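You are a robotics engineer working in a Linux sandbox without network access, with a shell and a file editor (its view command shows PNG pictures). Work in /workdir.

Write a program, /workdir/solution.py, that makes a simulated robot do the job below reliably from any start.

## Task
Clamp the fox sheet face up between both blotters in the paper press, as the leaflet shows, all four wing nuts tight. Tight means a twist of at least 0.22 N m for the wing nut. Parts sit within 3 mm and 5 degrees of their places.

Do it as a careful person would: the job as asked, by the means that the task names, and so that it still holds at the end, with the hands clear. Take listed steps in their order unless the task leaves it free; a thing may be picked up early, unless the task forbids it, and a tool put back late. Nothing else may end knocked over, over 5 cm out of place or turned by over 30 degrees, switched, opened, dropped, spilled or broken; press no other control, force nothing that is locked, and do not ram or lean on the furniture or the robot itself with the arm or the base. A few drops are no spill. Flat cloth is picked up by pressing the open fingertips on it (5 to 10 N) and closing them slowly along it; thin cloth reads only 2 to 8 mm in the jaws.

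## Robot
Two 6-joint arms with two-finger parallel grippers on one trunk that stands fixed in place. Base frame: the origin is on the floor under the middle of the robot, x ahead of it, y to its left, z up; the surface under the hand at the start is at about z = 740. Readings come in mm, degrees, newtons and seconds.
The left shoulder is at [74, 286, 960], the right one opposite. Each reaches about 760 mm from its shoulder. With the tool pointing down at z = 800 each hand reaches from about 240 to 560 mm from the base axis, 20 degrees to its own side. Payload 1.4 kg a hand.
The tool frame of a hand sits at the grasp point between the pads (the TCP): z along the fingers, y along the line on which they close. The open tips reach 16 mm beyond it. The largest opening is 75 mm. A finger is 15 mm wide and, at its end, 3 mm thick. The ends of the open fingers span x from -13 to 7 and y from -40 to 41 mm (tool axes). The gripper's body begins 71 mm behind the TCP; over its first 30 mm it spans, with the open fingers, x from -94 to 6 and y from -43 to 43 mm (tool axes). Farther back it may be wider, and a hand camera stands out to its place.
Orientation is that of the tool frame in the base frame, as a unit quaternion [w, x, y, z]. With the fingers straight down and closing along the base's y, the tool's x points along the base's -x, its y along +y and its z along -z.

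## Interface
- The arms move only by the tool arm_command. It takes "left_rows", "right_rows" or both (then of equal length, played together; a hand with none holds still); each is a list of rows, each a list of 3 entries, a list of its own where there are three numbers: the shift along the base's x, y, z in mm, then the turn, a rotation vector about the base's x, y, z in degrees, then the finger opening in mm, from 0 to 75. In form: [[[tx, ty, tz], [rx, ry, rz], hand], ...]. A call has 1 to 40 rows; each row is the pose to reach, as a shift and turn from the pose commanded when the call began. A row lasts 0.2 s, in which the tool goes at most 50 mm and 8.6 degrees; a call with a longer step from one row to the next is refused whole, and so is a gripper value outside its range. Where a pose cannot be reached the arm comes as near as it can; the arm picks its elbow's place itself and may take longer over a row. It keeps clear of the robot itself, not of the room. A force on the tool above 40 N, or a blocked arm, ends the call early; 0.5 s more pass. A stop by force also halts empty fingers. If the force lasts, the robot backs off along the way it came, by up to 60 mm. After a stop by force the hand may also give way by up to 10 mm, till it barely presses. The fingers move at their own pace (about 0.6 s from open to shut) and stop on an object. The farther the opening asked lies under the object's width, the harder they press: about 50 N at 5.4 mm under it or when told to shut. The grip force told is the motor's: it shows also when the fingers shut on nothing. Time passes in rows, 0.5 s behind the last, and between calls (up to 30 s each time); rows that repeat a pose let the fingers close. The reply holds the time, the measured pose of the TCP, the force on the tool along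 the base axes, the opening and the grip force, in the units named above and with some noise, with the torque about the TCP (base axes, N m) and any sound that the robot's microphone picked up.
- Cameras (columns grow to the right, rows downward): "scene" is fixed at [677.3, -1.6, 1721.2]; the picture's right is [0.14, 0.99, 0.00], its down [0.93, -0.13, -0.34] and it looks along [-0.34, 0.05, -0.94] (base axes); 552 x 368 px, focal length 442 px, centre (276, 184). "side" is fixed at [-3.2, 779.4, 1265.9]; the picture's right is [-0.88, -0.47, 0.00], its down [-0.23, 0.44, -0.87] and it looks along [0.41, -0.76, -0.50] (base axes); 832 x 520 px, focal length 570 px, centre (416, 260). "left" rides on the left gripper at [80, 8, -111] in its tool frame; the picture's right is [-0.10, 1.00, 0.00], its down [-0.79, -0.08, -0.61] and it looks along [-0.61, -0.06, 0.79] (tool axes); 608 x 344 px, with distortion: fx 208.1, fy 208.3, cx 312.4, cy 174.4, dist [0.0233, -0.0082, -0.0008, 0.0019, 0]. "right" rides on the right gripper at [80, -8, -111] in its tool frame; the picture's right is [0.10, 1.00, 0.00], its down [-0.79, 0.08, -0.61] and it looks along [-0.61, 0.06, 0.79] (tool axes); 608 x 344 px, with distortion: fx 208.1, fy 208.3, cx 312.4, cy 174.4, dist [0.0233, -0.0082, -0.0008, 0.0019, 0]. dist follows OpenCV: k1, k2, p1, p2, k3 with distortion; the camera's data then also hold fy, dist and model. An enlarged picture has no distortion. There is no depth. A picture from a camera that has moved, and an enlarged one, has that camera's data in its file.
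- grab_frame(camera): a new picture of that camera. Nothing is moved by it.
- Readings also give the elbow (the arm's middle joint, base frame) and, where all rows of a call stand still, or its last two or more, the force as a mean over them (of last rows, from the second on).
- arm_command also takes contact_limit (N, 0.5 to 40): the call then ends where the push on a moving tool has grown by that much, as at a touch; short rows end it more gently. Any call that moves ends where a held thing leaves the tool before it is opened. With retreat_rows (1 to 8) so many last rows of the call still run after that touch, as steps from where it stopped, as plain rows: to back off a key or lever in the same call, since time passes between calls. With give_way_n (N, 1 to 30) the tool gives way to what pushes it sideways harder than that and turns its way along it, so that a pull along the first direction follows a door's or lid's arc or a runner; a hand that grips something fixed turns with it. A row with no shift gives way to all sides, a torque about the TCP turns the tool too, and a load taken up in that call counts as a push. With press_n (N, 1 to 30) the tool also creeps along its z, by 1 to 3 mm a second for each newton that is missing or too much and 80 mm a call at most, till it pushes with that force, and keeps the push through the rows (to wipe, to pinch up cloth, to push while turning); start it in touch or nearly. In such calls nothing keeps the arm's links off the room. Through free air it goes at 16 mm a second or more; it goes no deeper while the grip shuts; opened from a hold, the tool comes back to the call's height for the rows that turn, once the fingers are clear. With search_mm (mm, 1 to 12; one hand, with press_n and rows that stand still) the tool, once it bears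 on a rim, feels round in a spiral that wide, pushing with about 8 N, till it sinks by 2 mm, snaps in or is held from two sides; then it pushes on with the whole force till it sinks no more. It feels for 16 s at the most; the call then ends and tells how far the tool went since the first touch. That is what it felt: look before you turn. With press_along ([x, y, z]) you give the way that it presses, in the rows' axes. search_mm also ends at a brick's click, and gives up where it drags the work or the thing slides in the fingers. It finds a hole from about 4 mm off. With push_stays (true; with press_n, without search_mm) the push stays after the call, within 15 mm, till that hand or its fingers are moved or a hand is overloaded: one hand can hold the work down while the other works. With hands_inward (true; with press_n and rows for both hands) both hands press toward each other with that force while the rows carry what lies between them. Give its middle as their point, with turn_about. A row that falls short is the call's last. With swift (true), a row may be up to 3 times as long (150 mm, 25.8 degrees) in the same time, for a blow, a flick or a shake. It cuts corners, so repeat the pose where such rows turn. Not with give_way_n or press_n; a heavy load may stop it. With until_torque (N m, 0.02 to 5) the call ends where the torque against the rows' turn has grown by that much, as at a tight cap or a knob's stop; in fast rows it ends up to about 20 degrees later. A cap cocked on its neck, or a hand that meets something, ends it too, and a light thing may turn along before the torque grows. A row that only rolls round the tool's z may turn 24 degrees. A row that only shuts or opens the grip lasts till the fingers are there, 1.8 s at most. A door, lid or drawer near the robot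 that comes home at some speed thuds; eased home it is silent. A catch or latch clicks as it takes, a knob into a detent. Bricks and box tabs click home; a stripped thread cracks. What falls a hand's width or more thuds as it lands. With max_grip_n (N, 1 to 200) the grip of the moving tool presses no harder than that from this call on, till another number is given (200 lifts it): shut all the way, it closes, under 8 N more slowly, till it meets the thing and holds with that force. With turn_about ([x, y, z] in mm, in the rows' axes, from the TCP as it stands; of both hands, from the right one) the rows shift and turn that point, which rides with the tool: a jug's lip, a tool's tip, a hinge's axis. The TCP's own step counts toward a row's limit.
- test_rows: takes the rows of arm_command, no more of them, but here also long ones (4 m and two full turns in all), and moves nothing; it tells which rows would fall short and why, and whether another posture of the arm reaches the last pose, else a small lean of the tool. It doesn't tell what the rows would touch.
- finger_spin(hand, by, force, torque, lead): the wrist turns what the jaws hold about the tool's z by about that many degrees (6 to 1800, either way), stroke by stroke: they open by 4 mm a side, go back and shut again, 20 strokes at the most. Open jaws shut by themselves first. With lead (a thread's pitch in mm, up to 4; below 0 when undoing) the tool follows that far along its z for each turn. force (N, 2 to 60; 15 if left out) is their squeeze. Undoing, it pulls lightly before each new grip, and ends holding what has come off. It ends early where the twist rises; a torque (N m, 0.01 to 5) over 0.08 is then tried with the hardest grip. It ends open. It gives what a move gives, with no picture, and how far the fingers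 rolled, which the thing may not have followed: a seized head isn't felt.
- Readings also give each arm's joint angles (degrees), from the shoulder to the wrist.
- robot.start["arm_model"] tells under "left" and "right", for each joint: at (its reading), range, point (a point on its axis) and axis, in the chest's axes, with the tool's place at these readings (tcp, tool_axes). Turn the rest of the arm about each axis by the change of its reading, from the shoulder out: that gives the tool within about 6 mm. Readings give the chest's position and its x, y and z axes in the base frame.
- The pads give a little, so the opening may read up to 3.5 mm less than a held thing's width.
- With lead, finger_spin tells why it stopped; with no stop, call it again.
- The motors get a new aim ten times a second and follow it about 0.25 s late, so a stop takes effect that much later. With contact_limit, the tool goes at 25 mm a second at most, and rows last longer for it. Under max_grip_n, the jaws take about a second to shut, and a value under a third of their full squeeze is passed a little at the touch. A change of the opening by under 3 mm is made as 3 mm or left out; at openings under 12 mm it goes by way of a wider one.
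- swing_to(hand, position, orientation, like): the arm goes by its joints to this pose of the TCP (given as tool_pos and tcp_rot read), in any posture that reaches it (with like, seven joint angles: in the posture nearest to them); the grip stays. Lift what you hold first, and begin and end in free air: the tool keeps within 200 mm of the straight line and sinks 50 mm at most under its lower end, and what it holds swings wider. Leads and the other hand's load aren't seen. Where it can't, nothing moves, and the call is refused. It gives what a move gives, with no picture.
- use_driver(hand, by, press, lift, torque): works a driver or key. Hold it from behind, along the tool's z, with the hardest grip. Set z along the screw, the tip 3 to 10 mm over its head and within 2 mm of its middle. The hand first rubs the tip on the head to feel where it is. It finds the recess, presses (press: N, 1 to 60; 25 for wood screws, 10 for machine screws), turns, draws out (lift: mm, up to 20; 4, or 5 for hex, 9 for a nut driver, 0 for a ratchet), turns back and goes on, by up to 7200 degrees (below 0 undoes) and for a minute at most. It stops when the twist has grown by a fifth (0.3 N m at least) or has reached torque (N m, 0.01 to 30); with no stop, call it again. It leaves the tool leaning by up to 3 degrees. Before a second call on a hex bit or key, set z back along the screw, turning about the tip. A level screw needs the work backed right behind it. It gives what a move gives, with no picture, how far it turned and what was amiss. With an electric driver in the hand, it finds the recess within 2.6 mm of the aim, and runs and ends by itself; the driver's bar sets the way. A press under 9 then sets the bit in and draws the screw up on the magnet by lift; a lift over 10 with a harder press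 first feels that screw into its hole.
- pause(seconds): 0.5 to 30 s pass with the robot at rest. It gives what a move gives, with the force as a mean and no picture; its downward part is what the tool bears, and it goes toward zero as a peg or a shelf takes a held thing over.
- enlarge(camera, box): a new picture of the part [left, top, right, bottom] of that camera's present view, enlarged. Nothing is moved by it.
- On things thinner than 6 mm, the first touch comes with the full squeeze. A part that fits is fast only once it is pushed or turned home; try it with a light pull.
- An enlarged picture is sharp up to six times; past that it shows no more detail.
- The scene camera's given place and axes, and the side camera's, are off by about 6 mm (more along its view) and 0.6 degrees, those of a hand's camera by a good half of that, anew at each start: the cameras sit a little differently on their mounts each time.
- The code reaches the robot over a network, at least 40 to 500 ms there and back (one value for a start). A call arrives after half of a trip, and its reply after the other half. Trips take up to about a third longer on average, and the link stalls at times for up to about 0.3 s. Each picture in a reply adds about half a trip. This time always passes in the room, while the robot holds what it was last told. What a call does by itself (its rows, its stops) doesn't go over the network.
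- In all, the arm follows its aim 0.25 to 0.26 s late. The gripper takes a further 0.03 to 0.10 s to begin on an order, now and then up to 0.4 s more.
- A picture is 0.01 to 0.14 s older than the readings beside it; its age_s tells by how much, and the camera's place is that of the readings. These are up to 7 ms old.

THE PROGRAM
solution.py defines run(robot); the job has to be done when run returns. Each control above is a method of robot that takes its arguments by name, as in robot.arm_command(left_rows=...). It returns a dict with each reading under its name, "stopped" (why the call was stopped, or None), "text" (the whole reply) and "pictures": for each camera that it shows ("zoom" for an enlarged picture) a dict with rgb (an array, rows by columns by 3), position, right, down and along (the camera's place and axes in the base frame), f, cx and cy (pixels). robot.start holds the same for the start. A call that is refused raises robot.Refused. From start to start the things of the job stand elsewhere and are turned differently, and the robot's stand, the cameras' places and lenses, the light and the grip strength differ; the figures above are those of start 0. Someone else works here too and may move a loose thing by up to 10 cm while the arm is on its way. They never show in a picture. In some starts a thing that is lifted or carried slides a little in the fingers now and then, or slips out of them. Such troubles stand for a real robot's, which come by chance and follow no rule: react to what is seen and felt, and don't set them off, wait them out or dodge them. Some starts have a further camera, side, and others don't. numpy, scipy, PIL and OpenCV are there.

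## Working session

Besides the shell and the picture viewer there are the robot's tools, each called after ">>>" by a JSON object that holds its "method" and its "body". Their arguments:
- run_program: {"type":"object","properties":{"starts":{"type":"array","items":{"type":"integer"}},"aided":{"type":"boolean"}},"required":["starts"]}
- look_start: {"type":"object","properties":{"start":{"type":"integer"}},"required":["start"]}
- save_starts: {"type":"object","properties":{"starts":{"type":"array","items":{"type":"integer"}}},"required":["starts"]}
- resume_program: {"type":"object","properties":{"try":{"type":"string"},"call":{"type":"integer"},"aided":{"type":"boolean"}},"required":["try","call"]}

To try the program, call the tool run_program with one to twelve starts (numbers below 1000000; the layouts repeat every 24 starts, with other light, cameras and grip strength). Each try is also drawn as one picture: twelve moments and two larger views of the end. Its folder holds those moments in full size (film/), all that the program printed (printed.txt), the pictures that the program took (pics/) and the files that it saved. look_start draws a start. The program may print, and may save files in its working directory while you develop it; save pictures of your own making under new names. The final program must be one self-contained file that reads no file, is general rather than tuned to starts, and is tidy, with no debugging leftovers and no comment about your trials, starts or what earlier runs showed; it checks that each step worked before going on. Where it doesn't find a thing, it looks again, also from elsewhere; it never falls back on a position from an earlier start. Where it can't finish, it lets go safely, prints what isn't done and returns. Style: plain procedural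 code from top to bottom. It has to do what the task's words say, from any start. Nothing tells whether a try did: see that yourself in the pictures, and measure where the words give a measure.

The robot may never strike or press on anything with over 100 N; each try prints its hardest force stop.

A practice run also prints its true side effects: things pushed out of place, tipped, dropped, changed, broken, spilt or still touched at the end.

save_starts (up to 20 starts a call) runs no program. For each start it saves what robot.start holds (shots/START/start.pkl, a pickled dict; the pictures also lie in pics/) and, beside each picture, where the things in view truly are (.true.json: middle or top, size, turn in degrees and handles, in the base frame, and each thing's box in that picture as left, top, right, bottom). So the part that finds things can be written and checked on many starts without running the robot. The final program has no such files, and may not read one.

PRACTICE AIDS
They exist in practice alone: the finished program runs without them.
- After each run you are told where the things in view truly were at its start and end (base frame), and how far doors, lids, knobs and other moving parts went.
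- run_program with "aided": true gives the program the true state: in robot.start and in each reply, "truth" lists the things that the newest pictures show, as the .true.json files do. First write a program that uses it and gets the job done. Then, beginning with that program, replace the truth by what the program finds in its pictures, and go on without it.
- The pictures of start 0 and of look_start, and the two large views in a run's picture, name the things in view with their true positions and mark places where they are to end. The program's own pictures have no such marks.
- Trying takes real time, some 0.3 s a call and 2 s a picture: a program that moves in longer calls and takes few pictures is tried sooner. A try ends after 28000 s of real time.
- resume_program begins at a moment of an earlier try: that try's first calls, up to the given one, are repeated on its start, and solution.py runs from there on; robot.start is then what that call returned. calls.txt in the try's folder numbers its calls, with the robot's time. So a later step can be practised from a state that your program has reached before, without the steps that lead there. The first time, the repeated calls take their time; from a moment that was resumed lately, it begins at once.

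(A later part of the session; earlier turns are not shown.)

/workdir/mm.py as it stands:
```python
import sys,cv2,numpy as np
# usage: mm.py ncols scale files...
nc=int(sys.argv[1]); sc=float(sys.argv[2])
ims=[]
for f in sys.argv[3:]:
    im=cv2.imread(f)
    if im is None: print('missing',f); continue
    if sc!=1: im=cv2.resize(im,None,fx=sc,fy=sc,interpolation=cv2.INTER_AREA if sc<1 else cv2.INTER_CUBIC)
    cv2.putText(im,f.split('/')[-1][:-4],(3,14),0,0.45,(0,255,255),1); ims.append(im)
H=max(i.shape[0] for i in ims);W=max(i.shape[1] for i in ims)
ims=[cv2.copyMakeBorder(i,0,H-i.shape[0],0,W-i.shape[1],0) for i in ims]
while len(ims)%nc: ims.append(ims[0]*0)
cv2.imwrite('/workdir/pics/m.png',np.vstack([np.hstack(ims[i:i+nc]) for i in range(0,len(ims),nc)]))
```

```bash
cd /workdir && awk '/snapshot sheets/,/snapshot plate/' runs/076_start140/log.txt | grep -v regain | cut -c1-170; cat src/i_plate.py
```

```text
[375 #255] snapshot sheets
[375 #255] plate room 11.75
[375 #255] PLAN left [ 0.42  0.   -0.91]
[382 #258] 090_plate [-2.61  7.46 -0.57  0.41  0.11  0.01] 1.00
[387 #261] gap 21.80 22.00
[390 #263] 091_inhand [ 0.3  -2.84 -0.03  0.4  -0.06  0.4 ] 0.92
[396 #266] 092_plate [-2.86 -4.41  0.01 -0.   -0.   -0.47] 0.84
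[398 #268] 093_inhand [1.98 2.12 1.72 0.41 0.96 1.44] 0.80
[402 #272] 094_plate [-1.01  0.98 -0.    0.   -0.   -1.37] 0.88
[402 #272] hover [ 1.24 -0.88  1.05 -0.04  0.24  1.56] [-0.04 -0.05  0.04  0.01  0.13  0.07]
[407 #276] settle gave up [ 0.26  0.26 -0.9   0.09 -0.05 -0.17]
[407 #277] 095_plate [-0.02 -0.15 -0.    0.   -0.   -0.05] 0.86
[407 #277] hover [ 0.31  0.46 -0.9   0.09 -0.05 -0.13] [-0.04  0.27 -0.59  0.07 -0.03  0.06]
[410 #278] lower 4.13 [ 0.84 -1.33 34.03 -0.22 -0.11  0.12] [ 1.4 -0.5  1.6]
[414 #279] lower 0.71 [ 2.65 -0.68 30.61  0.02 -0.71  0.09] [ 1.6 -1.7  3.5]
[416 #281] 096_inhand [ 0.46  1.4  -1.61 -0.33  1.11  0.56] 0.90
[419 #284] 097_plate [-0.74 -1.76 -0.    0.   -0.   -0.32] 0.90
[419 #284] hover [ 0.7   2.71 -0.88  0.32 -0.13  0.44] [-0.07  0.28 -0.53  0.2  -0.02  0.08]
[424 #288] settle gave up [ 1.65 -1.2   0.32 -1.08  0.17  0.2 ]
[424 #289] 098_plate [-0.42  0.1  -0.    0.   -0.    0.09] 0.89
[424 #289] hover [ 1.99 -1.87  0.35 -1.08  0.17  0.12] [-0.07  0.28 -0.53  0.22  0.07  0.08]
[427 #293] 099_plate [-0.04  0.14 -0.    0.   -0.   -0.06] 0.91
[427 #293] hover [-0.03 -0.96 -0.3  -0.89  0.6   0.13] [-0.07  0.28 -0.53  0.07  0.04  0.08]
[427 #294] 100_plate [ 0.04 -0.03 -0.    0.   -0.   -0.01] 0.91
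[427 #294] hover [-0.07 -0.93 -0.3  -0.89  0.6   0.14] [-0.07  0.28 -0.53  0.07  0.04  0.08]
[431 #295] lower 1.22 [-0.5   0.89 31.12  0.6  -0.87 -0.18] [-1.   1.4 -1.5]
[436 #296] lower -1.29 [ 3.1  -1.58 28.61 -0.01 -1.81 -0.34] [ 0.  -0.4  1.2]
[439 #298] 101_inhand [0.51 0.9  0.51 0.04 2.52 0.58] 0.91
[443 #302] 102_plate [-1.22 -0.82  0.02  0.   -0.   -0.59] 0.86
[443 #302] hover [ 1.65  0.58  1.24 -0.25 -0.04  0.64] [-0.08  0.05 -0.2  -0.02  0.07  0.07]
[446 #305] 103_plate [-0.31 -0.15  0.05  0.   -0.   -0.17] 0.85
[446 #305] hover [ 0.03 -0.1  -0.56 -0.28  0.75  0.48] [-0.08  0.05 -0.2   0.07  0.13  0.07]
[446 #306] 104_plate [-0.01 -0.02 -0.    0.   -0.   -0.01] 0.83
[446 #306] hover [ 0.04 -0.08 -0.56 -0.28  0.75  0.49] [-0.08  0.05 -0.2   0.07  0.13  0.07]
[446 #307] 105_plate [-0.02 -0.02 -0.    0.   -0.    0.01] 0.84
[446 #307] hover [ 0.06 -0.05 -0.56 -0.28  0.75  0.48] [-0.08  0.05 -0.2   0.07  0.13  0.07]
[450 #308] lower 2.42 [-0.15  0.21 32.32  0.1  -1.07 -0.56] [-0.6  1.   0.7]
[458 #309] lower -1.20 [ 6.43 -2.76 28.7   0.19 -2.86 -1.09] [-0.8  1.1 -0.5]
[461 #311] 106_inhand [-1.24  1.07 -0.18  0.22  3.31  0.46] 1.00
[465 #315] 107_plate [-0.59 -1.55 -0.01  0.   -0.   -0.35] 0.86
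[465 #315] hover [ 1.3   1.51  1.58 -0.18 -0.18  0.3 ] [-0.07 -0.13  0.12 -0.08  0.12  0.14]
[466 #317] 108_plate [ 0.04  0.13 -0.    0.   -0.    0.02] 0.88
[466 #317] hover [ 0.03 -0.33  1.3  -0.63  0.19  0.1 ] [-0.07 -0.13  0.12 -0.08  0.13  0.14]
[470 #318] lower 0.08 [-2.06  1.73 29.98  0.55 -0.41 -0.08] [ 0.8 -0.7  0. ]
[475 #319] lower -1.67 [ 2.91  1.7  28.23  0.49 -1.95 -0.03] [-0.5 -0.2  0.8]
[478 #321] 109_inhand [-0.47  1.39  0.24 -0.06  2.38  0.31] 0.94
[482 #325] 110_plate [-0.12 -1.37 -0.04 -0.   -0.   -0.39] 0.82
[482 #325] hover [ 0.54  1.03 -1.24 -0.23  0.54  0.12] [-0.08 -0.03 -0.01 -0.12  0.13  0.14]
[485 #328] 111_plate [ 0.4  -0.2   0.07 -0.   -0.    0.01] 0.82
[485 #328] hover [-1.35  0.26 -1.54 -0.48  0.93 -0.13] [-0.08 -0.03 -0.01 -0.12  0.19  0.14]
[488 #332] 112_plate [-0.12  0.18  0.06 -0.   -0.    0.08] 0.80
[488 #332] hover [-0.52 -0.43 -0.71 -0.59  0.78 -0.21] [-0.08 -0.03 -0.01  0.08  0.17  0.14]
[491 #333] lower 1.17 [ 1.87 -0.11 31.07  0.57 -0.94  0.25] [-0.5 -0.1  0.5]
[497 #334] lower -1.52 [ 9.43 -1.84 28.38  0.55 -2.94  0.24] [-0.1 -1.3  0.8]
[500 #336] 113_inhand [-2.09  1.33  0.23 -0.18  3.38  0.26] 0.93
[502 #338] 114_plate [-0.42 -1.01 -0.    0.   -0.   -0.3 ] 0.83
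[502 #338] hover [-0.12  0.57 -0.82  0.05  0.08  0.24] [-0.1  -0.   -0.01  0.09  0.17  0.14]
[505 #339] lower -0.21 [-1.71  0.15 29.69  0.06  0.04 -0.29] [ 0.7 -2.2  0.9]
[514 #340] lower -1.31 [ 7.82 -2.21 28.59  0.11 -2.62 -0.53] [-0.5  1.  -1.4]
[517 #341] TROUBLE lay_plate Trouble('the plate does not go on the studs') 
[517 #341] snapshot trouble341
[544 #357] 115_base [470.  384.  770.5] 0.33
[544 #358] 116_base [456.   30.  770.5] 0.88
[544 #360] 117_plate [474.41 389.46 750.17] 1.00
[544 #362] 118_small [482. 222.] 0.71 [483.72 220.8  752.  ] 0.64 0.86
[544 #363] 119_small [436. 226.] 0.60 [437.2  225.44 752.  ] 0.64 0.84
[544 #364] 120_small [248. 252.] 0.57 [249.09 251.41 744.09] 0.13 0.87
[544 #365] 121_small [314. 226.] 0.56 [316.18 225.16 752.02] 0.54 0.85
[544 #367] 122_small [ 320. -272.] 0.68 [ 330.04 -269.86  755.57] 90.44 0.98
[544 #368] 123_small [ 300. -208.] 0.67 [ 310.26 -203.28  755.72] 89.30 1.00
[544 #369] 124_small [ 316. -100.] 0.57 [316.68 -98.6  748.01] 0.50 0.99
[544 #370] 125_small [ 318. -164.] 0.55 [ 317.   -160.65  747.95] 0.35 0.99
[544 #370] plate room 12.53
[544 #370] PLAN left [ 0.5   0.   -0.87]
[558 #373] 126_plate [-2.4   7.39  0.13  0.21  0.17  0.32] 1.00
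[564 #377] gap 21.80 22.00
[567 #379] 127_inhand [ 0.4  -2.53 -0.47  0.53  0.16 -0.37] 0.94
[573 #382] 128_plate [-1.63 -3.6  -0.02  0.   -0.   -0.39] 0.86
[576 #384] 129_inhand [-0.14  3.18  0.39  0.15 -0.02  0.76] 0.93
[579 #388] 130_plate [ 0.94 -1.45  0.   -0.   -0.   -0.55] 0.86
[579 #388] hover [-0.19  1.48  0.2   0.06 -0.34  0.89] [ 0.11  0.14 -0.1  -0.05  0.08  0.01]
[581 #390] 131_plate [-0.08 -0.05 -0.   -0.   -0.    0.02] 0.88
[581 #390] hover [ 0.32 -0.63  0.26 -0.43 -0.34  0.7 ] [ 0.11  0.14 -0.1  -0.06  0.04  0.01]
[581 #391] 132_plate [-0.12 -0.04 -0.    0.   -0.    0.  ] 0.89
[581 #391] hover [ 0.45 -0.59  0.26 -0.43 -0.34  0.7 ] [ 0.11  0.14 -0.1  -0.06  0.04  0.01]
[581 #392] 133_plate [-0.06  0.02 -0.    0.   -0.   -0.01] 0.89
[581 #392] hover [ 0.5  -0.62  0.26 -0.43 -0.34  0.71] [ 0.11  0.14 -0.1  -0.06  0.04  0.01]
[585 #393] lower -0.99 [-0.9   0.48 28.91  0.38  0.4  -0.84] [ 0.1 -0.8  1.3]
[589 #394] lower -13.75 [-0.52 -0.09 16.15  0.15  0.28 -0.57] [-0.3  0.5 -3.5]
[594 #396] seat -0.60 16.15 0.80 [-0.4  0.6 -1.7]
[599 #398] seat -0.20 0.80 0.32 [-0.5 -0.3  2.6]
[604 #400] seat 0.40 0.32 1.17 [0.1 0.1 6.8]
[604 #401] 134_inhand [-0.43  1.6  -0.25 -0.06  0.54  0.52] 0.80
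[604 #401] seated? 0.92
[614 #406] snapshot plate
# ---------------------------------------------------------------- plate

HANDLE_OPENING, PLATE_WEIGHT = 50, 3.6


def plate_place():
    return job.base @ flat(0, 0, stack_height(3))


def handle_grips():
    """Tool poses in the plate's axes that hold the handle over the middle, each with its lean."""
    grips = []
    for yaw, lean in itertools.product((0, 180), range(-20, 51, 5)):
        R = pointing_down(yaw, lean)
        T = pose(R, 27 * Z - R @ [-2, 0, 5])
        grips.append((shifted(T, max(0, PLATE_THICK + 4 - apply(T, TIP_CORNERS)[:, 2].min()) * Z), lean))
    return grips


def plan_plate():
    """The arm and the grip with which the plate can be both taken and laid."""
    options = []
    for arm, (grip, lean), yaw in itertools.product(job.arms, handle_grips(), (0, 180)):
        place = plate_place() @ flat(0, 0, 0, yaw)
        ends = [job.plate.T @ grip, place @ grip]
        room = room_along(arm, ends + [shifted(T, 75 * Z) for T in ends])
        if room > 1 and all(posture_ok(arm, T, HANDLE_OPENING, 1, ["handle", "plate"]) for T in ends):
            options.append((min(room, 18) - abs(lean) / 4 + whim(), arm, grip))
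    if not options:
        raise Trouble("no hand can bring the plate to the press")
    log("plate room", max(o[0] for o in options))  # DEV
    return max(options, key=lambda o: o[0])[1:]


def take_handle(arm, grip):
    travel(arm, shifted(job.plate.T @ grip, 45 * Z), HANDLE_OPENING)
    view = hand_view(arm, apply(job.plate.T, corners(PRESS)), 30)
    seen, found = locate_plate(view, job.plate.T, 20)
    show("plate", view, between(job.plate.T, seen), found)  # DEV
    if found < 0.45:
        raise Trouble("the plate is not where it was seen")
    job.plate.T = seen
    settle(arm, shifted(seen @ grip, 45 * Z), 3)
    checked(glide(arm, seen @ grip, speed=10))
    settle(arm, seen @ grip, 1.5)
    take_hold(arm, job.plate, 2 * HANDLE[1])


def see_plate_in_hand(arm):
    """Measures with the hand's camera how the plate hangs in the fingers."""
    expected = tool_pose(arm) @ arm.hold
    view = hand_view(arm, apply(expected, corners(PRESS)), 20)
    guesses = [turned(expected, tool_pose(arm)[:3, 3], expected[:3, 1], a) for a in (0, 3, -3, 7, -7)]
    T, found = best_fit(view, PLATE, guesses, 4, [3, 3, 3, 3, 3, 1])
    show("inhand", view, between(expected, T), found)  # DEV
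    if found < 0.45:
        raise Trouble("the plate is not in the hand as it was")
    carry(arm, inv(tool_pose(arm)) @ T)


def see_held_plate(arm, reach):
    """Measures with the fixed camera where the plate hangs over the base."""
    expected = tool_pose(arm) @ arm.hold
    view = scene_view(apply(expected, corners(PRESS)), 25)
    T, found = best_fit(view, PLATE, nudged(expected), reach, [10, 10, 0.02, 0.02, 0.02, 3], 0.88)
    show("plate", view, between(expected, T), found)  # DEV
    if found < 0.45:
        raise Trouble("the plate is not in the hand as it was")
    carry(arm, inv(tool_pose(arm)) @ T)


def wiggle(arm, radius, sink):
    """Circles the commanded pose outward and back to the middle, turning to and fro and sinking."""
    commands, rows = [], int(4 * radius + 2)
    for i in range(1, rows + 1):
        size, phase = radius * np.sin(np.pi * i / rows), i * np.pi / max(3, 0.6 * radius)
        shift = [size * np.cos(phase), size * np.sin(phase), -sink * min(1, 2 * i / rows)]
        commands.append(twisted(arm.command, np.r_[shift, 0, 0, size / 4 * np.sin(0.63 * phase)]))
    return checked(send(arm, commands))


def height_over(arm, place):
    return (tool_pose(arm) @ arm.hold)[2, 3] - place[2, 3]


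def seat_plate(arm, place):
    """Lets the plate down the studs, which guide it, bearing ever less of its weight; tells whether it came home."""
    for share in (-0.6, -0.2, 0.4, 0.8, 0.4, 1.2):
        arm.burden, before = share * PLATE_WEIGHT * Z, height_over(arm, place)
        checked(rise(arm, -np.clip(before + 2, 3, 12), 3))
        wiggle(arm, 2, 2)
        log("seat", share, before, height_over(arm, place), arm.force)  # DEV
        if share > 0 and before - height_over(arm, place) < 0.7:
            see_plate_in_hand(arm)
            log("seated?", height_over(arm, place))  # DEV
            if height_over(arm, place) < 4.5:
                return True
    return False


def lift_off(arm):
    """Raises the plate clear of the studs in short steps, each from where they have guided it."""
    arm.burden = -PLATE_WEIGHT * Z
    for _ in range(9):
        if height_over(arm, job.base) > STUD_HEIGHT + 6:
            return
        checked(rise(arm, 12, 5))
    raise Trouble("the plate does not come off the studs")


def lower_plate(arm, place, farther, radius):
    """Aims the plate's holes that much beyond the studs and lets it down, circling; tells whether it went on."""
    tips = STUD_HEIGHT - stack_height(3)
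    above = shifted(place, farther * unit((place[:3, 3] - arm.root) * [1, 1, 0]) + (tips + 6) * Z)
    see_plate_in_hand(arm)
    for _ in range(4):
        settle(arm, above @ inv(arm.hold), 0.8, 4)
        see_held_plate(arm, 5)
        off = between(tool_pose(arm) @ arm.hold, above)
        log("hover", off, arm.sag)  # DEV
        if np.hypot(*off[:2]) < 0.9 and abs(off[5]) < 0.4:
            break
    rel("press plate")  # DEV
    checked(rise(arm, tips - 6 - height_over(arm, place), 3))
    log("lower", height_over(arm, place) - tips, between(place, tool_pose(arm) @ arm.hold), arm.force)  # DEV
    wiggle(arm, radius, 5)
    log("lower", height_over(arm, place) - tips, between(place, tool_pose(arm) @ arm.hold), arm.force)  # DEV
    if height_over(arm, place) < tips - 7 and seat_plate(arm, place):
        return True
    rel("press plate")  # DEV
    lift_off(arm)
    return False


def take_plate():
    arm, grip = plan_plate()
    log("PLAN", arm.name, grip[:3, 2])  # DEV
    take_handle(arm, grip)
    arm.burden = -PLATE_WEIGHT * Z
    lifted = shifted(tool_pose(arm), 70 * Z)
    checked(glide(arm, lifted, speed=10))
    settle(arm, lifted, 4)
    see_plate_in_hand(arm)


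def put_plate_back(arm):
    """Sets the held plate down where it was taken."""
    T = levelled(job.plate.T, job.plate.T[2, 3]) @ inv(arm.hold)
    if between(T, tool_pose(arm))[2] > 10:
        lift_off(arm)
        travel(arm, shifted(T, 50 * Z), speed=30)
    checked(glide(arm, T, speed=6))
    arm.burden, arm.sag = 0 * Z, np.zeros(6)
    bear_down(arm, T, 2)
    let_go(arm, HANDLE_OPENING)


def lay_plate():
    if job.closed:
        return
    take_plate()
    arm = holder_of(job.plate)
    place = max((plate_place() @ flat(0, 0, 0, yaw) for yaw in (0, 180)),
                key=lambda place: room_along(arm, [shifted(place, z * Z) @ inv(arm.hold) for z in (0, 60)]))
    travel(arm, shifted(place, 60 * Z) @ inv(arm.hold), speed=30)
    see_held_plate(arm, 12)
    checked(glide(arm, shifted(place, 40 * Z) @ inv(arm.hold), speed=8))
    tries = ((0, 3.5), (-2, 5), (-1, 8), (-3.5, 5), (1.5, 6), (-1, 9.5))
    if not any(lower_plate(arm, place, farther, radius) for farther, radius in tries):
        raise Trouble("the plate does not go on the studs")
    arm.burden, arm.sag = 0 * Z, np.zeros(6)
    checked(send(arm, [forward(arm, arm.q)]))
    let_go(arm, HANDLE_OPENING, "laid")
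    job.plate.T, job.closed = place, True
    checked(rise(arm, 45))
    park(arm)
    rel("blotter", "press plate"); snapshot("plate")  # DEV
```

```bash
cd /workdir && awk '/^\[1[0-4][0-9][0-9] /' runs/076_start150/log.txt | grep -v regain | awk '/snapshot down2/{p=1} p' | cut -c1-170 | head -110
```

```text
[1356 #771] snapshot down2
[1356 #771] MOVE right [ 392.38 -207.25  747.88] 0.22 (0, 5) 5 [389.24 -11.19 765.49]
[1369 #776] 272_look [-3.09 -2.03 -2.54 -0.7   0.28  0.  ] 0.95
[1376 #782] 273_look [-0.34  0.05 -0.6  -0.56 -0.09  0.17] 0.98
[1380 #784] bear -0.85 [-0.2 -1.3  6.5]
[1380 #784] down [-0.51 -0.32 -0.85 -0.11 -0.06 -0.09] [-0.2 -1.3  6.5]
[1381 #785] gap 14.80 16
[1391 #791] bear -1.33 [0.3 0.7 2.8]
[1394 #794] 274_look [-1.98  1.88  0.35  0.7   0.9  -0.19] 0.90
[1394 #794] NUT left [390.31  -9.03 748.07] 0 1
[1408 #799] 275_look [ 2.28 -2.45  2.11 -0.38  2.28  0.1 ] 0.71
[1411 #801] 276_look [-1.15 -2.26 -0.09  0.24 -0.43 -0.63] 0.68
[1416 #803] bear -1.09 [0.2 1.1 5. ]
[1416 #803] down [ 1.01  1.13 -1.09  0.07 -0.12  0.17] [0.2 1.1 5. ]
[1417 #804] gap 14.80 16
[1424 #809] 277_hold [ 3.26 -0.05 17.78] 0.49 [ 3.23 -0.04 17.81] 0.49 -0.19 0.48
[1424 #809] 278_stud [-1.26  1.62 -0.1 ] 0.70
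[1427 #810] trim [-0.96  0.01]
[1428 #811] trim [ 0.15 -0.21]
[1428 #812] 279_hold [ 3.23  0.   17.78] 0.55 [ 3.87  0.1  16.98] 0.51 -1.08 0.50
[1428 #812] 280_stud [ 1.21 -0.18  0.09] 0.69
[1428 #812] lined [-1.05  0.01] 5.74
[1428 #812] trim [-1.05  0.01]
[1430 #813] trim [-0.88 -0.05]
[1432 #814] trim [ 0.67 -0.28]
[1433 #815] trim [-0.66 -0.05]
[1434 #816] trim [ 0.52 -0.27]
[1436 #817] trim [-0.01 -0.22]
[1436 #818] 281_hold [ 3.41  0.1  17.78] 0.49 [ 3.81  0.14 17.27] 0.50 -1.84 0.46
[1436 #818] 282_stud [ 1.75 -4.46 -0.05] 0.24
[1436 #818] TROUBLE put_nuts Trouble('a stud is not where it was seen') 
[1436 #818] snapshot trouble818
[1452 #829] 283_plate [401.99 161.11 775.1 ] 0.94
[1452 #830] 284_census 0 0.50
[1452 #831] 285_census 2 0.88
[1452 #832] 286_census 1 0.50
[1452 #833] 287_census 3 0.01
[1452 #836] 288_small [ 392. -272.] 0.67 [ 392.38 -268.96  747.76] 0.45 1.00
[1464 #839] sighting 12 [ 4.3  -8.01  6.9 ] 0.13
[1464 #840] sighting 26 [18.77 -1.88  6.9 ] 0.19
[1464 #840] TROUBLE put_nuts Trouble('a nut does not stand on its stud as it should') 
[1464 #840] snapshot trouble840
[1479 #850] 289_plate [402.25 162.08 775.1 ] 0.95
[1479 #851] 290_census 0 0.50
[1479 #852] 291_census 2 0.88
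[1479 #853] 292_census 1 0.50
[1479 #854] 293_census 3 0.00
[1479 #857] 294_small [ 392. -272.] 0.67 [ 392.38 -268.99  747.77] 0.40 1.00
[1491 #860] sighting 12 [ 4.45 -6.4   6.9 ] 0.13
[1491 #861] sighting 26 [21.09  1.05  6.9 ] 0.20
[1491 #861] TROUBLE put_nuts Trouble('a nut does not stand on its stud as it should') 
[1491 #861] snapshot trouble861
```

```bash
cd /workdir && grep -E "_stud |TROUBLE put_w" runs/076_start150/log.txt | cut -c1-90 | awk '{printf "%s %s %s | ", $3,$NF,""} END{print ""}'; cd runs/076_start150/dbg; python3 /workdir/mm.py 3 0.8 278_stud.jpg 280_stud.jpg 282_stud.jpg 281_hold.jpg 286_census.jpg 283_plate.jpg; cd /workdir; cat src/j_small.py
```

```text
112_stud 0.59  | 114_stud 0.33  | 116_stud 0.34  | 118_stud 0.46  | 120_stud 0.42  | 122_stud 0.81  | 124_stud 0.41  | TROUBLE stud')  | 145_stud 0.73  | 147_stud 0.92  | 149_stud 0.93  | 151_stud 0.89  | 153_stud 0.92  | 155_stud 0.91  | 170_stud 0.24  | TROUBLE seen')  | 197_stud 0.74  | 202_stud 0.70  | 204_stud 0.91  | 206_stud 0.92  | 211_stud 0.53  | 213_stud 0.28  | TROUBLE seen')  | 229_stud 1.00  | 231_stud 1.00  | 236_stud 0.72  | 238_stud 0.50  | 240_stud 0.55  | 255_stud 0.77  | 257_stud 0.61  | 259_stud 0.40  | 261_stud 0.62  | 263_stud 0.61  | 278_stud 0.70  | 280_stud 0.69  | 282_stud 0.24  | 
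# ---------------------------------------------------------------- washers and nuts in the hand

# With this lean the wrist stands over the fingertips, so the arm hardly moves as they turn.
SPIN_LEAN = 11


def tipped(kind, T):
    """How far a part is tipped from the way it goes on a stud; a washer may go either way up."""
    return min(tilt_of(T), 180 - tilt_of(T)) if kind is WASHER else tilt_of(T)


def lies_flat(part):
    return tilt_of(part.T) < 14


def underside(kind):
    return kind.middle[2] - kind.half[2]


def grip_size(part, turn=0):
    """The part's width where it is gripped, the opening of the coming fingers, and how much less they may read."""
    if turn % 180 and (part.kind is NUT or tilt_of(part.T) > 55):
        width = np.ptp(apply(part.T, np.vstack(part.kind.body)) @ grip_pose(part, turn, 0)[:3, 1])
        return width, width + 12, width - 3
    return (22, 36, 3.5) if part.kind is WASHER else (16, 30, 3.5) if lies_flat(part) else (39.5, 54, 3.5)


def grip_pose(part, turn, lean, back=0):
    """The tool round a washer, the hub of a standing nut or the wing tips of a lying one, or some mm back from it."""
    T = part.T
    if lies_flat(part):
        bottom = apply(T, underside(part.kind) * Z)
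        point, yaw, level = bottom + 4 * Z, heading(T[:3, 0]), bottom[2]
    elif part.kind is WASHER:
        point, yaw, level = apply(T, 3 * T[2, 2] * Z), heading(T[:3, 2]), max(BOARD_Z, T[2, 3] - 5)
    else:
        point, yaw, level = apply(T, 12 * Z), heading(T[:3, 0]) + 90, apply(T, np.vstack(NUT.body))[:, 2].min()
    return tips_round(point - back * rot(Z, yaw + turn)[:, 0], pointing_down(yaw + turn, lean), level)


def roomiest(arm, choices, opening, skip, lift=45):
    """Of the choices (tool pose, yaw), the room to spare and the yaw of the best; the wrist is rather left straight."""
    rated = []
    for T, yaw in choices:
        room = min(15, room_for(arm, T, opening, skip, lift=lift))
        rated.append((room - abs(joints_for(arm, T)[0][5]) / 200 + whim() * (room > 4), room, yaw))
    return max(rated)[1:]


def best_grip(arm, part, lean, original=None):
    """The room to spare and the turn of the best grip with this lean; a part may be a stand-in for its original."""
    turns = range(0, 360, 20) if part.kind is WASHER and lies_flat(part) else (0, 180)
    choices = [(grip_pose(part, turn, lean), turn) for turn in turns]
    return roomiest(arm, choices, grip_size(part)[1], [name_of(original or part)])


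def pick_small(arm, part, turn, lean, back=0):
    """Takes a washer or a nut, unless the hand's camera shows it lying otherwise than was thought; tells which."""
    width, opening, slack = grip_size(part, turn)
    travel(arm, shifted(grip_pose(part, turn, lean, back), 42 * Z), opening)
    if not look_at(arm, part, 18):
        return False
    above = shifted(grip_pose(part, turn, lean, back), (np.ptp(apply(part.T, np.vstack(part.kind.body))[:, 2]) + 4) * Z)
    checked(glide(arm, above))
    settle(arm, above, 1.2)
    if not look_at(arm, part, 6):
        checked(rise(arm, 25))
        return False
    T = grip_pose(part, turn, lean, back)
    bear_down(arm, T)
    log("down", between(T, tool_pose(arm)), arm.force)  # DEV
    if tool_pose(arm)[2, 3] > T[2, 3] + 4:
        raise Trouble("the fingers did not get down beside the part")
    take_hold(arm, part, width, width - 3 if back else slack)
    carry(arm, inv(T) @ part.T)
    checked(send(arm, [forward(arm, arm.q)]))
    checked(rise(arm, 35))
    return True


def in_tool_axes(arm, view):
    back = inv(tool_pose(arm))
    return altered(view, T=back @ view.T, screens=[apply(back, body) for body in view.screens])


def see_hold(arm, view):
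    """Measures how the small part lies in the hand; that it has sunk or leans is believed only where it is plain."""
    view, kind = in_tool_axes(arm, view), arm.held.kind
    guesses = [shifted(arm.hold, x * X) for x in (0, 2, -2, -5)]
    hold, found = best_fit(view, kind, guesses, 2.5, [4, 0.3, 0.02, 0.05, 0.05, 3], 0.75)
    guesses = [hold, shifted(hold, [-2, 0, 3])]
    sunk, sunk_fit = best_fit(view, kind, guesses, 2.5, [4, 0.3, 2, 0.05, 0.05, 3], max(0.7, found))
    leaning, leaning_fit = best_fit(view, kind, [sunk], 2.5, [4, 0.3, 2, 0.05, 8, 3])
    show("hold", view, hold[:3, 3], found, sunk[:3, 3], sunk_fit, between(arm.hold, leaning)[4], leaning_fit)  # DEV
    if abs(sunk[2, 3] - hold[2, 3]) > 2 and sunk_fit > found + 0.03:
        hold, found = sunk, sunk_fit
    if abs(between(hold, leaning)[4]) > 3 and leaning_fit > found + 0.1:
        hold, found = leaning, leaning_fit
    if found < 0.4:
        raise Trouble("the part is no longer in the hand as it was")
    carry(arm, hold)


# ---------------------------------------------------------------- putting parts on the studs

def new_seats():
    """For each stud, in crosswise order: the parts on it, and how far its nut has come."""
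    return [SimpleNamespace(index=i, washer=None, nut=None, down=False, tight=False) for i in (0, 2, 1, 3)]


def stud_tip(seat, base=None):
    return apply(job.base if base is None else base, STUDS[seat.index] + STUD_HEIGHT * Z)


def bare_length(seat):
    return STUD_HEIGHT - stack_height(3) - PLATE_THICK - (8 if seat.washer else 0)


def bare_stud(seat):
    """The stud as far as it shows, in axes at its tip."""
    length = bare_length(seat)
    marks = [circle(-length * Z, 11, 40) + (dark_inside,)] if seat.washer else []
    return make_kind([np.vstack([cylinder(4, -length, -1), circle(0 * Z, 3, 32)[0]])], steely, any_edge, 0.8, marks)


def on_stud(seat, yaw, lean, base=None):
    """The tool pose in which the hand holds a part that is all the way down on the stud."""
    bottom = stud_tip(seat, base) - bare_length(seat) * Z
    return tips_round(bottom + 4 * Z, pointing_down(yaw, lean), bottom[2])


def names_at(seat):
    return ["stud%d" % seat.index] + [name_of(part) for part in (seat.washer, seat.nut) if part]


def best_approach(arm, seat, lean):
    """The room to spare and the yaw with which a washer is best put on this stud."""
    yaws = heading(stud_tip(seat) - arm.root) + np.arange(-100, 101, 20)
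    return roomiest(arm, [(on_stud(seat, yaw, lean), yaw) for yaw in yaws], 36, names_at(seat), 60)


def find_stud(view, seat, tip, reach):
    """The stud's tip, near the expected one; a wide search begins at several places, as the table is grey too."""
    kind, spread = bare_stud(seat), [reach, reach, 0.4, 0.01, 0.01, 0.01]
    T, found = locate(view, kind, [flat(*tip)], reach, spread)
    if found < 0.8 and reach > 5:
        guesses = [flat(*tip + np.multiply(d, 0.7 * reach)) for d in itertools.product((0, -1, 1), (0, -1, 1), [0])]
        T, found = max((T, found), locate(view, kind, guesses, 0.4 * reach, spread, 9), key=lambda result: result[1])
    show("stud", view, T[:3, 3] - tip, found, guess=tip)  # DEV
    if found < (0.4 if reach > 5 else 0.3):
        raise Trouble("a stud is not where it was seen")
    return T[:3, 3]


def see_stud(arm, seat, tip, reach):
    """Measures in one picture the part in the hand and the stud below it; returns the stud's tip."""
    body = np.vstack(arm.held.kind.body)
    view = hand_view(arm, np.vstack([apply(tool_pose(arm) @ arm.hold, body), tip, tip - 20 * Z]), reach + 6)
    see_hold(arm, view)
    view.screens += [apply(tool_pose(arm) @ arm.hold, piece) for piece in arm.held.kind.body]
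    return find_stud(view, seat, tip, reach)


def holding_over(arm, tip, yaw, gap):
    """The tool pose that holds the part level and its underside gap mm over the tip."""
    R = inv(arm.hold)[:3, :3]
    T = flat(*tip + (gap - underside(arm.held.kind)) * Z, yaw - heading(-R[:, 0]))
    return T @ inv(arm.hold)


def gap_over(arm, tip):
    return apply(tool_pose(arm) @ arm.hold, underside(arm.held.kind) * Z) - tip


def landing(arm, tip):
    """How far from the tip the held part comes down when the arm dips."""
    gap = gap_over(arm, tip)
    return (gap + (gap[2] + 0.5) * dip_way(arm))[:2]


def line_up(arm, seat, tip, yaw, aside):
    """Aims the held part, from just above, at the stud, guided by the hand's camera; returns the stud's tip."""
    hover = shifted(holding_over(arm, tip, yaw, 0), -7 * dip_way(arm))
    checked(glide(arm, hover, speed=10))
    for _ in range(4):
        if not 3 < gap_over(arm, tip)[2] < 11 or np.hypot(*landing(arm, tip)) > 4:
            settle(arm, shifted(holding_over(arm, tip, yaw, 0), -7 * dip_way(arm)), 3, 3)
        trim(arm, lambda: landing(arm, tip) - aside)
        tip = see_stud(arm, seat, tip, 3)
        log("lined", landing(arm, tip), gap_over(arm, tip)[2])  # DEV
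        if np.hypot(*landing(arm, tip) - aside) < 0.7:
            break
    return tip


def felt_tip(arm, tip):
    """The stud's tip at the height at which the held washer rests on it, on the camera's line of sight."""
    sight = tip - (tool_pose(arm) @ camera_mount(arm))[:3, 3]
    return tip + sight / sight[2] * np.clip(gap_over(arm, tip)[2] + 0.7, -2.5, 2.5)


def touch_downs(arm, seat, yaw):
    """Lets the held part down on the stud, again and again with a slightly other aim; yields the stud's tip."""
    travel(arm, holding_over(arm, stud_tip(seat), yaw, 28))
    tip = see_stud(arm, seat, stud_tip(seat), 18)
    for ahead, across in ((0, 0), (0, 0), (0, 0), (1.3, 0), (-1.3, 0), (0, 1.3), (0, -1.3)):
        tip = line_up(arm, seat, tip, yaw, (rot(Z, yaw) @ [ahead, across, 0])[:2])
        dip(arm, gap_over(arm, tip)[2] + 10)
        log("touch", gap_over(arm, tip), arm.force)  # DEV
        felt = felt_tip(arm, tip) if arm.held.kind is WASHER else tip
        yield tip
        checked(rise(arm, 10 - gap_over(arm, felt)[2], 5))
        tip = felt
    raise Trouble("a washer or a nut does not go on its stud")


def washer_place(seat, tip):
    return flat(*tip - (bare_length(seat) - 4) * Z)


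def washer_is_on(view, seat, tip):
    """Whether the view shows a washer lying round this stud, which had none."""
    place = washer_place(seat, tip)
    view.screens.append(apply(flat(*tip), cylinder(4.5, 4 - bare_length(seat), 0)))
    T, found = best_fit(view, WASHER, [place], 3, [2, 2, 0.05, 0.05, 0.05, 0.05])
    show("seated", view, between(place, T), found)  # DEV
    return found > 0.45 and np.linalg.norm(between(place, T)[:2]) < 4


def fit_washer(arm, seat, yaw):
    for tip in touch_downs(arm, seat, yaw):
        if gap_over(arm, tip)[2] > -4:
            push(arm, -4 * Z)
        if gap_over(arm, tip)[2] < -4:
            break
    checked(glide(arm, holding_over(arm, tip, yaw, 2 - bare_length(seat)), speed=5))
    washer = arm.held
    let_go(arm, 36)
    checked(rise(arm, 35))
    if not washer_is_on(hand_view(arm, washer_place(seat, tip)[:3, 3], 28), seat, tip):
        raise Trouble("a washer did not stay on its stud")
    washer.T, washer.state, seat.washer = washer_place(seat, stud_tip(seat)), "on", washer
```

View /workdir/pics/m.png

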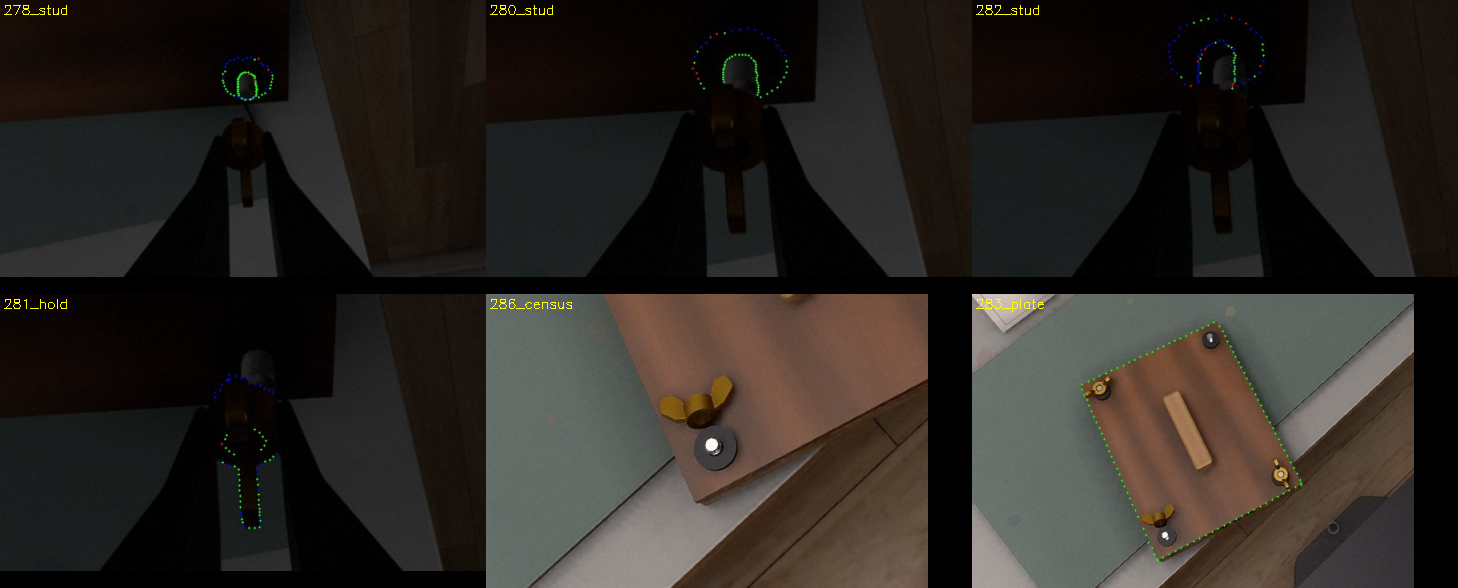

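```bash
cd /workdir && cat src/c_vis.py && sed -n 95,213p src/d_shapes.py
```

```text
# ---------------------------------------------------------------- pictures

def camera_pose(picture):
    axes = np.c_[picture["right"], picture["down"], picture["along"]]
    return pose(Rotation.from_matrix(axes).as_matrix(), picture["position"])


def make_view(picture, T):
    """A picture from a camera at T; screens are bodies that hide things, decoys mark edges that are not to count."""
    image = picture["rgb"].astype("f4")
    return SimpleNamespace(image=image, T=T, f=picture["f"], centre=np.array([picture["cx"], picture["cy"]]),
                           screens=[], decoys=np.zeros(image.shape[:2], "f4"))


def altered(view, **changes):
    return SimpleNamespace(**{**vars(view), **changes})


def project(view, P):
    Q = (np.asarray(P, float) - view.T[:3, 3]) @ view.T[:3, :3]
    return Q[..., :2] / np.maximum(Q[..., 2:], 1) * view.f + view.centre


def back_project(view, pixels, z):
    """Where the rays through the pixels meet the level z."""
    xy = (np.asarray(pixels, float) - view.centre) / view.f
    rays = np.concatenate([xy, np.ones_like(xy[..., :1])], -1) @ view.T[:3, :3].T
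    return view.T[:3, 3] + rays * (z - view.T[2, 3]) / rays[..., 2:]


def sample(image, pixels):
    grid = (pixels.reshape(len(pixels), -1, 2) - 0.5).astype("f4")
    values = cv2.remap(image, grid, None, cv2.INTER_LINEAR, borderMode=cv2.BORDER_REPLICATE)
    return values.reshape(pixels.shape[:-1] + image.shape[2:])


def enlarged(camera, T, points, pad):
    """An enlarged picture, from a camera at pose T, that holds the points and pad mm round them."""
    whole = make_view(job.robot.start["pictures"][camera], T)
    size = np.array(whole.image.shape[1::-1], float)
    points = np.reshape(points, (-1, 3))
    pixels = project(whole, points)
    border = pad * whole.f / max(60, apply(inv(T), points)[:, 2].mean())
    low, high = np.clip(pixels.min(0) - border, 0, size), np.clip(pixels.max(0) + border, 0, size)
    half = size / 2 * np.clip(((high - low) / size).max(), 1 / 6, 0.97)
    middle = np.clip((low + high) / 2, half, size - half)
    box = [int(round(v)) for v in np.r_[middle - half, middle + half]]
    return make_view(job.robot.enlarge(camera=camera, box=box)["pictures"]["zoom"], T)


def finger_bodies(arm):
    rim = np.array([[7, 0, 17], [-6, 0, 17], [7, 4, 17], [-6, 4, 17], [7, 17, -30], [7, 0, -30],
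                    [-48, 0, -30], [-48, 8, -30]]) + arm.gap / 2 * Y
    return [apply(tool_pose(arm), rim * [1, side, 1]) for side in (1, -1)]


def arm_bodies(arm, q):
    """Convex bodies round the gripper, its camera and the forearm."""
    T, joints = true_pose(arm, q), chain(arm, q + arm.errors[:6])[0] + arm.errors[12:15]
    return [apply(T, block((52, 45), -200, -30) - 45 * X), apply(T, block((55, 20), -142, -100) + 55 * X),
            (joints[2:5, None] + 36 * np.vstack([np.eye(3), -np.eye(3)])).reshape(-1, 3)]


def scene_view(points, pad):
    view = enlarged("scene", job.scene_pose, points, pad)
    for arm in job.arms:
        view.screens += finger_bodies(arm) + arm_bodies(arm, arm.q)
    return view


def hand_view(arm, points, pad):
    view = enlarged(arm.name, tool_pose(arm) @ camera_mount(arm), points, pad)
    view.screens = finger_bodies(arm)
    return view


def mark_decoy(view, outline, width):
    pixels = np.round(project(view, outline) - 0.5).astype("i4")
    cv2.polylines(view.decoys, [pixels], True, 1.0, int(width * pixels_per_mm(view, flat(*outline[0]))) + 1)


def in_sight(view, P, border=3):
    pixels = project(view, P)
    return ((pixels > border) & (pixels < np.array(view.image.shape[1::-1]) - border)).all(-1)


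# ---------------------------------------------------------------- colours

def tints(colour):
    """Logarithms of red over green, blue over green, and green."""
    logs = np.log(colour + 4)
    return logs[..., 0] - logs[..., 1], logs[..., 2] - logs[..., 1], logs[..., 1]


def woody(colour):
    red, blue, _ = tints(colour)
    return ramp(red - blue, 0.10, 0.22) * ramp(red, 0.0, 0.06)


def brassy(colour):
    red, blue, _ = tints(colour)
    return ramp(-blue, 0.12, 0.35) * ramp(-blue - 1.5 * red, -0.05, 0.12)


def bluish(colour):
    red, blue, _ = tints(colour)
    return ramp(blue - red, 0.2, 0.32) * ramp(blue, 0.04, 0.1)


def steely(colour):
    return ramp(colour[..., 2] / (colour[..., 0] + 10), 0.6, 0.85) * ramp(colour[..., 2], 40, 90)


def greenness(colour):
    red, blue, _ = tints(colour)
    return -red - blue / 2


def darkness(colour):
    return (5.5 - tints(colour)[2]) * (1 - woody(colour) / 4)


def contrast(a, b):
    return np.abs(a - b).sum(-1) / (a + b + 20).sum(-1)


# An edge rule rates the colours just inside, on and just outside a supposed edge.

def dark_line(inside, on, outside):
    sides = np.minimum(inside[..., 1], outside[..., 1])
    return np.clip((sides - on[..., 1]) / (sides + 10), 0, 1) * np.maximum(woody(inside), woody(outside))


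def any_edge(inside, on, outside):
    return contrast(inside, outside)


def dark_inside(inside, on, outside):
    return np.maximum((outside - inside).sum(-1), 0) / (inside + outside + 20).sum(-1)


def dark_on_wood(inside, on, outside):
    (red, blue, _), (other_red, other_blue, _) = tints(outside), tints(inside)
    browner = ramp(red - blue - other_red + other_blue, 0.15, 0.3)
    return np.maximum(contrast(inside, outside) * browner, dark_inside(inside, on, outside) / 4)


def grey_inside(inside, on, outside):
    less_green = (greenness(outside) - greenness(inside) - 0.04) * ramp(outside[..., 1], 15, 40) * (1 - woody(inside))
    return np.maximum(dark_inside(inside, on, outside), less_green / 2)


def green_inside(inside, on, outside):
    return contrast(inside, outside) * ramp(greenness(inside) - greenness(outside), 0, 0.08) * (1 - woody(outside))


def bluer(a, b):
    (red, blue, _), (other_red, other_blue, _) = tints(a), tints(b)
    return ramp(blue - red - other_blue + other_red, 0.05, 0.18) * ramp(blue - red, 0, 0.12)


def blue_inside(inside, on, outside):
    return contrast(inside, outside) * np.maximum(bluish(inside), bluer(inside, outside))


def blue_outside(inside, on, outside):
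    return contrast(inside, outside) * bluer(outside, inside)


def shaded_outside(inside, on, outside):
    (red, blue, green), (other_red, other_blue, other_green) = tints(inside), tints(outside)
    step = green - np.minimum(other_green, tints(on)[2])
    return step * (1 - ramp(np.abs(blue - red - other_blue + other_red), 0.08, 0.16))


def brass_inside(inside, on, outside):
    return contrast(inside, outside) * np.maximum(brassy(inside) - 0.7 * brassy(outside), 0)


    for P, D, rule in kind.marks:
        if unit(eye - P[0])[2] > 0.3:
            free = uncovered(eye, P, kind.body[1:], kind.step / 3)
            edges.append((P[free], D[free], rule))
    return edges


# ---------------------------------------------------------------- fitting shapes to pictures

def pixels_and_normals(view, T, P, D):
    """The pixels of the points P, which run anticlockwise along D as seen, and their outward normals."""
    pixels = project(view, apply(T, P))
    tangent = unit(project(view, apply(T, P + 0.1 * D)) - pixels)
    return pixels, np.c_[-tangent[:, 1], tangent[:, 0]]


def find_edges(view, T, P, D, rule, span):
    """Seeks edges up to span pixels across the projected points: their places, normals and strengths."""
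    pixels, normal = pixels_and_normals(view, T, P, D)
    steps = np.arange(-int(2 * span) - 5, int(2 * span) + 6) / 2
    spots = (pixels[:, None, None] + steps[:, None, None] * normal[:, None, None]
             + np.array([[-1.5], [0], [1.5]]) * (normal[:, ::-1] * [1, -1])[:, None, None])
    profile = sample(view.image, spots).mean(2)
    score, steps = rule(profile[:, :-8], profile[:, 4:-4], profile[:, 8:]), steps[4:-4]
    crests = score[:, 1:-1] * (score[:, 1:-1] >= np.maximum(score[:, :-2], score[:, 2:]))
    crests *= sample(view.decoys, spots[:, 5:-5, 1]) < 0.5
    best, each = np.argmax(crests * (1 - 0.6 * (steps[1:-1] / span) ** 2), 1), np.arange(len(P))
    a, b, c = (score[each, best + i] for i in range(3))
    offset = steps[best + 1] + 0.25 * np.clip((a - c) / (a - 2 * b + c - 1e-9), -1, 1)
    if rule is not dark_line:
        across = profile[each[:, None], best[:, None] + np.arange(11)]
        change = across[:, -1:] - across[:, :1]
        mix = ((across - across[:, :1]) * change).sum(2) / ((change ** 2).sum(2) + 1)
        offset = steps[best + 1] + (5.5 - np.clip(mix, 0, 1).sum(1)) / 2
    return pixels + offset[:, None] * normal, normal, ramp(crests[each, best], 0.025, 0.1)


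def fit(view, T, shape, spread, spans, prior=None):
    """Moves the pose T until the shape's edges lie on those in the view.

    The shape is a kind of part or a list of edges; spread tells how far the pose may leave
    the prior. Returns the pose and the share of the visible edge points that were found.
    """
    prior, stiffness = T if prior is None else prior, 1 / np.square(spread)
    for span in spans:
        seen, total = [], 0
        for P, D, rule in shape if isinstance(shape, list) else edges_of(shape, apply(inv(T), view.T[:3, 3])):
            total += len(P)
            if len(P):
                shown = in_sight(view, apply(T, P)) & uncovered(view.T[:3, 3], apply(T, P), view.screens, 0.5)
                shown &= sample(view.decoys, project(view, apply(T, P))) < 0.5
                if shown.any():
                    seen.append((P[shown],) + find_edges(view, T, P[shown], D[shown], rule, span))
        if not seen:
            return T, 0.0
        P, spots, normal, strength = (np.concatenate(column) for column in zip(*seen))

        def misses(U):
            return ((project(view, apply(U, P)) - spots) * normal).sum(1)

        for step in range(6):
            miss = misses(T)
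            J = np.array([misses(twisted(T, 0.01 * e)) - miss for e in np.eye(6)]).T / 0.01
            scale = max(0.8, 0.7 * span * 0.6 ** step)
            weight = strength / (1 + (miss / scale) ** 2) ** 2 / max(1, scale) ** 2
            T = twisted(T, -np.linalg.solve(J.T @ (J * weight[:, None]) + np.diag(stiffness),
                                            J.T @ (weight * miss) + between(prior, T) * stiffness))
    slack = max(1.5, 0.25 * pixels_per_mm(view, T))
    job.last_fit = view, spots, strength, strength * (np.abs(misses(T)) < slack)  # DEV
    return T, float(np.sum(strength * (np.abs(misses(T)) < slack)) / max(len(P), 0.4 * total))


def pixels_per_mm(view, T):
    return view.f / max(50, apply(inv(view.T), T[:3, 3])[2])


def best_overlaps(view, kind, guesses, reach):
    """The guesses, each moved level by up to reach mm to where it covers the most likeness; best first."""
    scale = pixels_per_mm(view, guesses[0])
    step = max(1.0, reach * scale / 15)
    shifts = np.stack(np.meshgrid(*[np.arange(-15, 16) * step] * 2), -1).reshape(-1, 1, 2)
    likeness = cv2.GaussianBlur(kind.likeness(view.image).astype("f4"), (0, 0), 0.6 * step)
    depth, rated = max(1.3 * step, kind.step * scale * 0.7), []
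    for T in guesses:
        outline = silhouette(apply(inv(T), view.T[:3, 3]), kind.body, 2 * kind.step)
        pixels, normal = pixels_and_normals(view, T, *outline)
        inner, outer = (sample(likeness, pixels + side * depth * normal + shifts) for side in (-1, 1))
        score = np.clip(inner - outer, -0.4, 0.4).mean(1)
        spot = project(view, T[:3, 3]) + shifts[score.argmax(), 0]
        rated.append((score.max(), pose(T[:3, :3], back_project(view, spot, T[2, 3]))))
    return [T for score, T in sorted(rated, key=lambda r: -r[0])]


def best_fit(view, kind, guesses, reach, spread, enough=0.85):
    """The best of the fits that begin at the guesses and seek edges up to reach mm away."""
    first = max(4, min(22, reach * pixels_per_mm(view, guesses[0])))
    spans = [first, 0.6 * first + 1, 0.3 * first + 1.5, 3, 2]
    best = (guesses[0], -1.0)
    for T in guesses:
        best = max(best, fit(view, T, kind, spread, spans), key=lambda result: result[1])
        if best[1] > enough:
            break
    fit(view, best[0], kind, spread, [2])  # DEV
    return best


def locate(view, kind, guesses, reach, spread, tries=3):
    """The pose of a part that lies within reach mm of one of the guesses, and how well it fits."""
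    return best_fit(view, kind, best_overlaps(view, kind, guesses, reach)[:tries], 1 + reach / 6, spread)


def nudged(T):
    return [T @ flat(x, y, 0) for x, y in ((0, 0), (4, 0), (-4, 0), (0, 4), (0, -4))]


def swivelled(T, angles):
    return [pose(rot(Z, a) @ T[:3, :3], T[:3, 3]) for a in angles]
```

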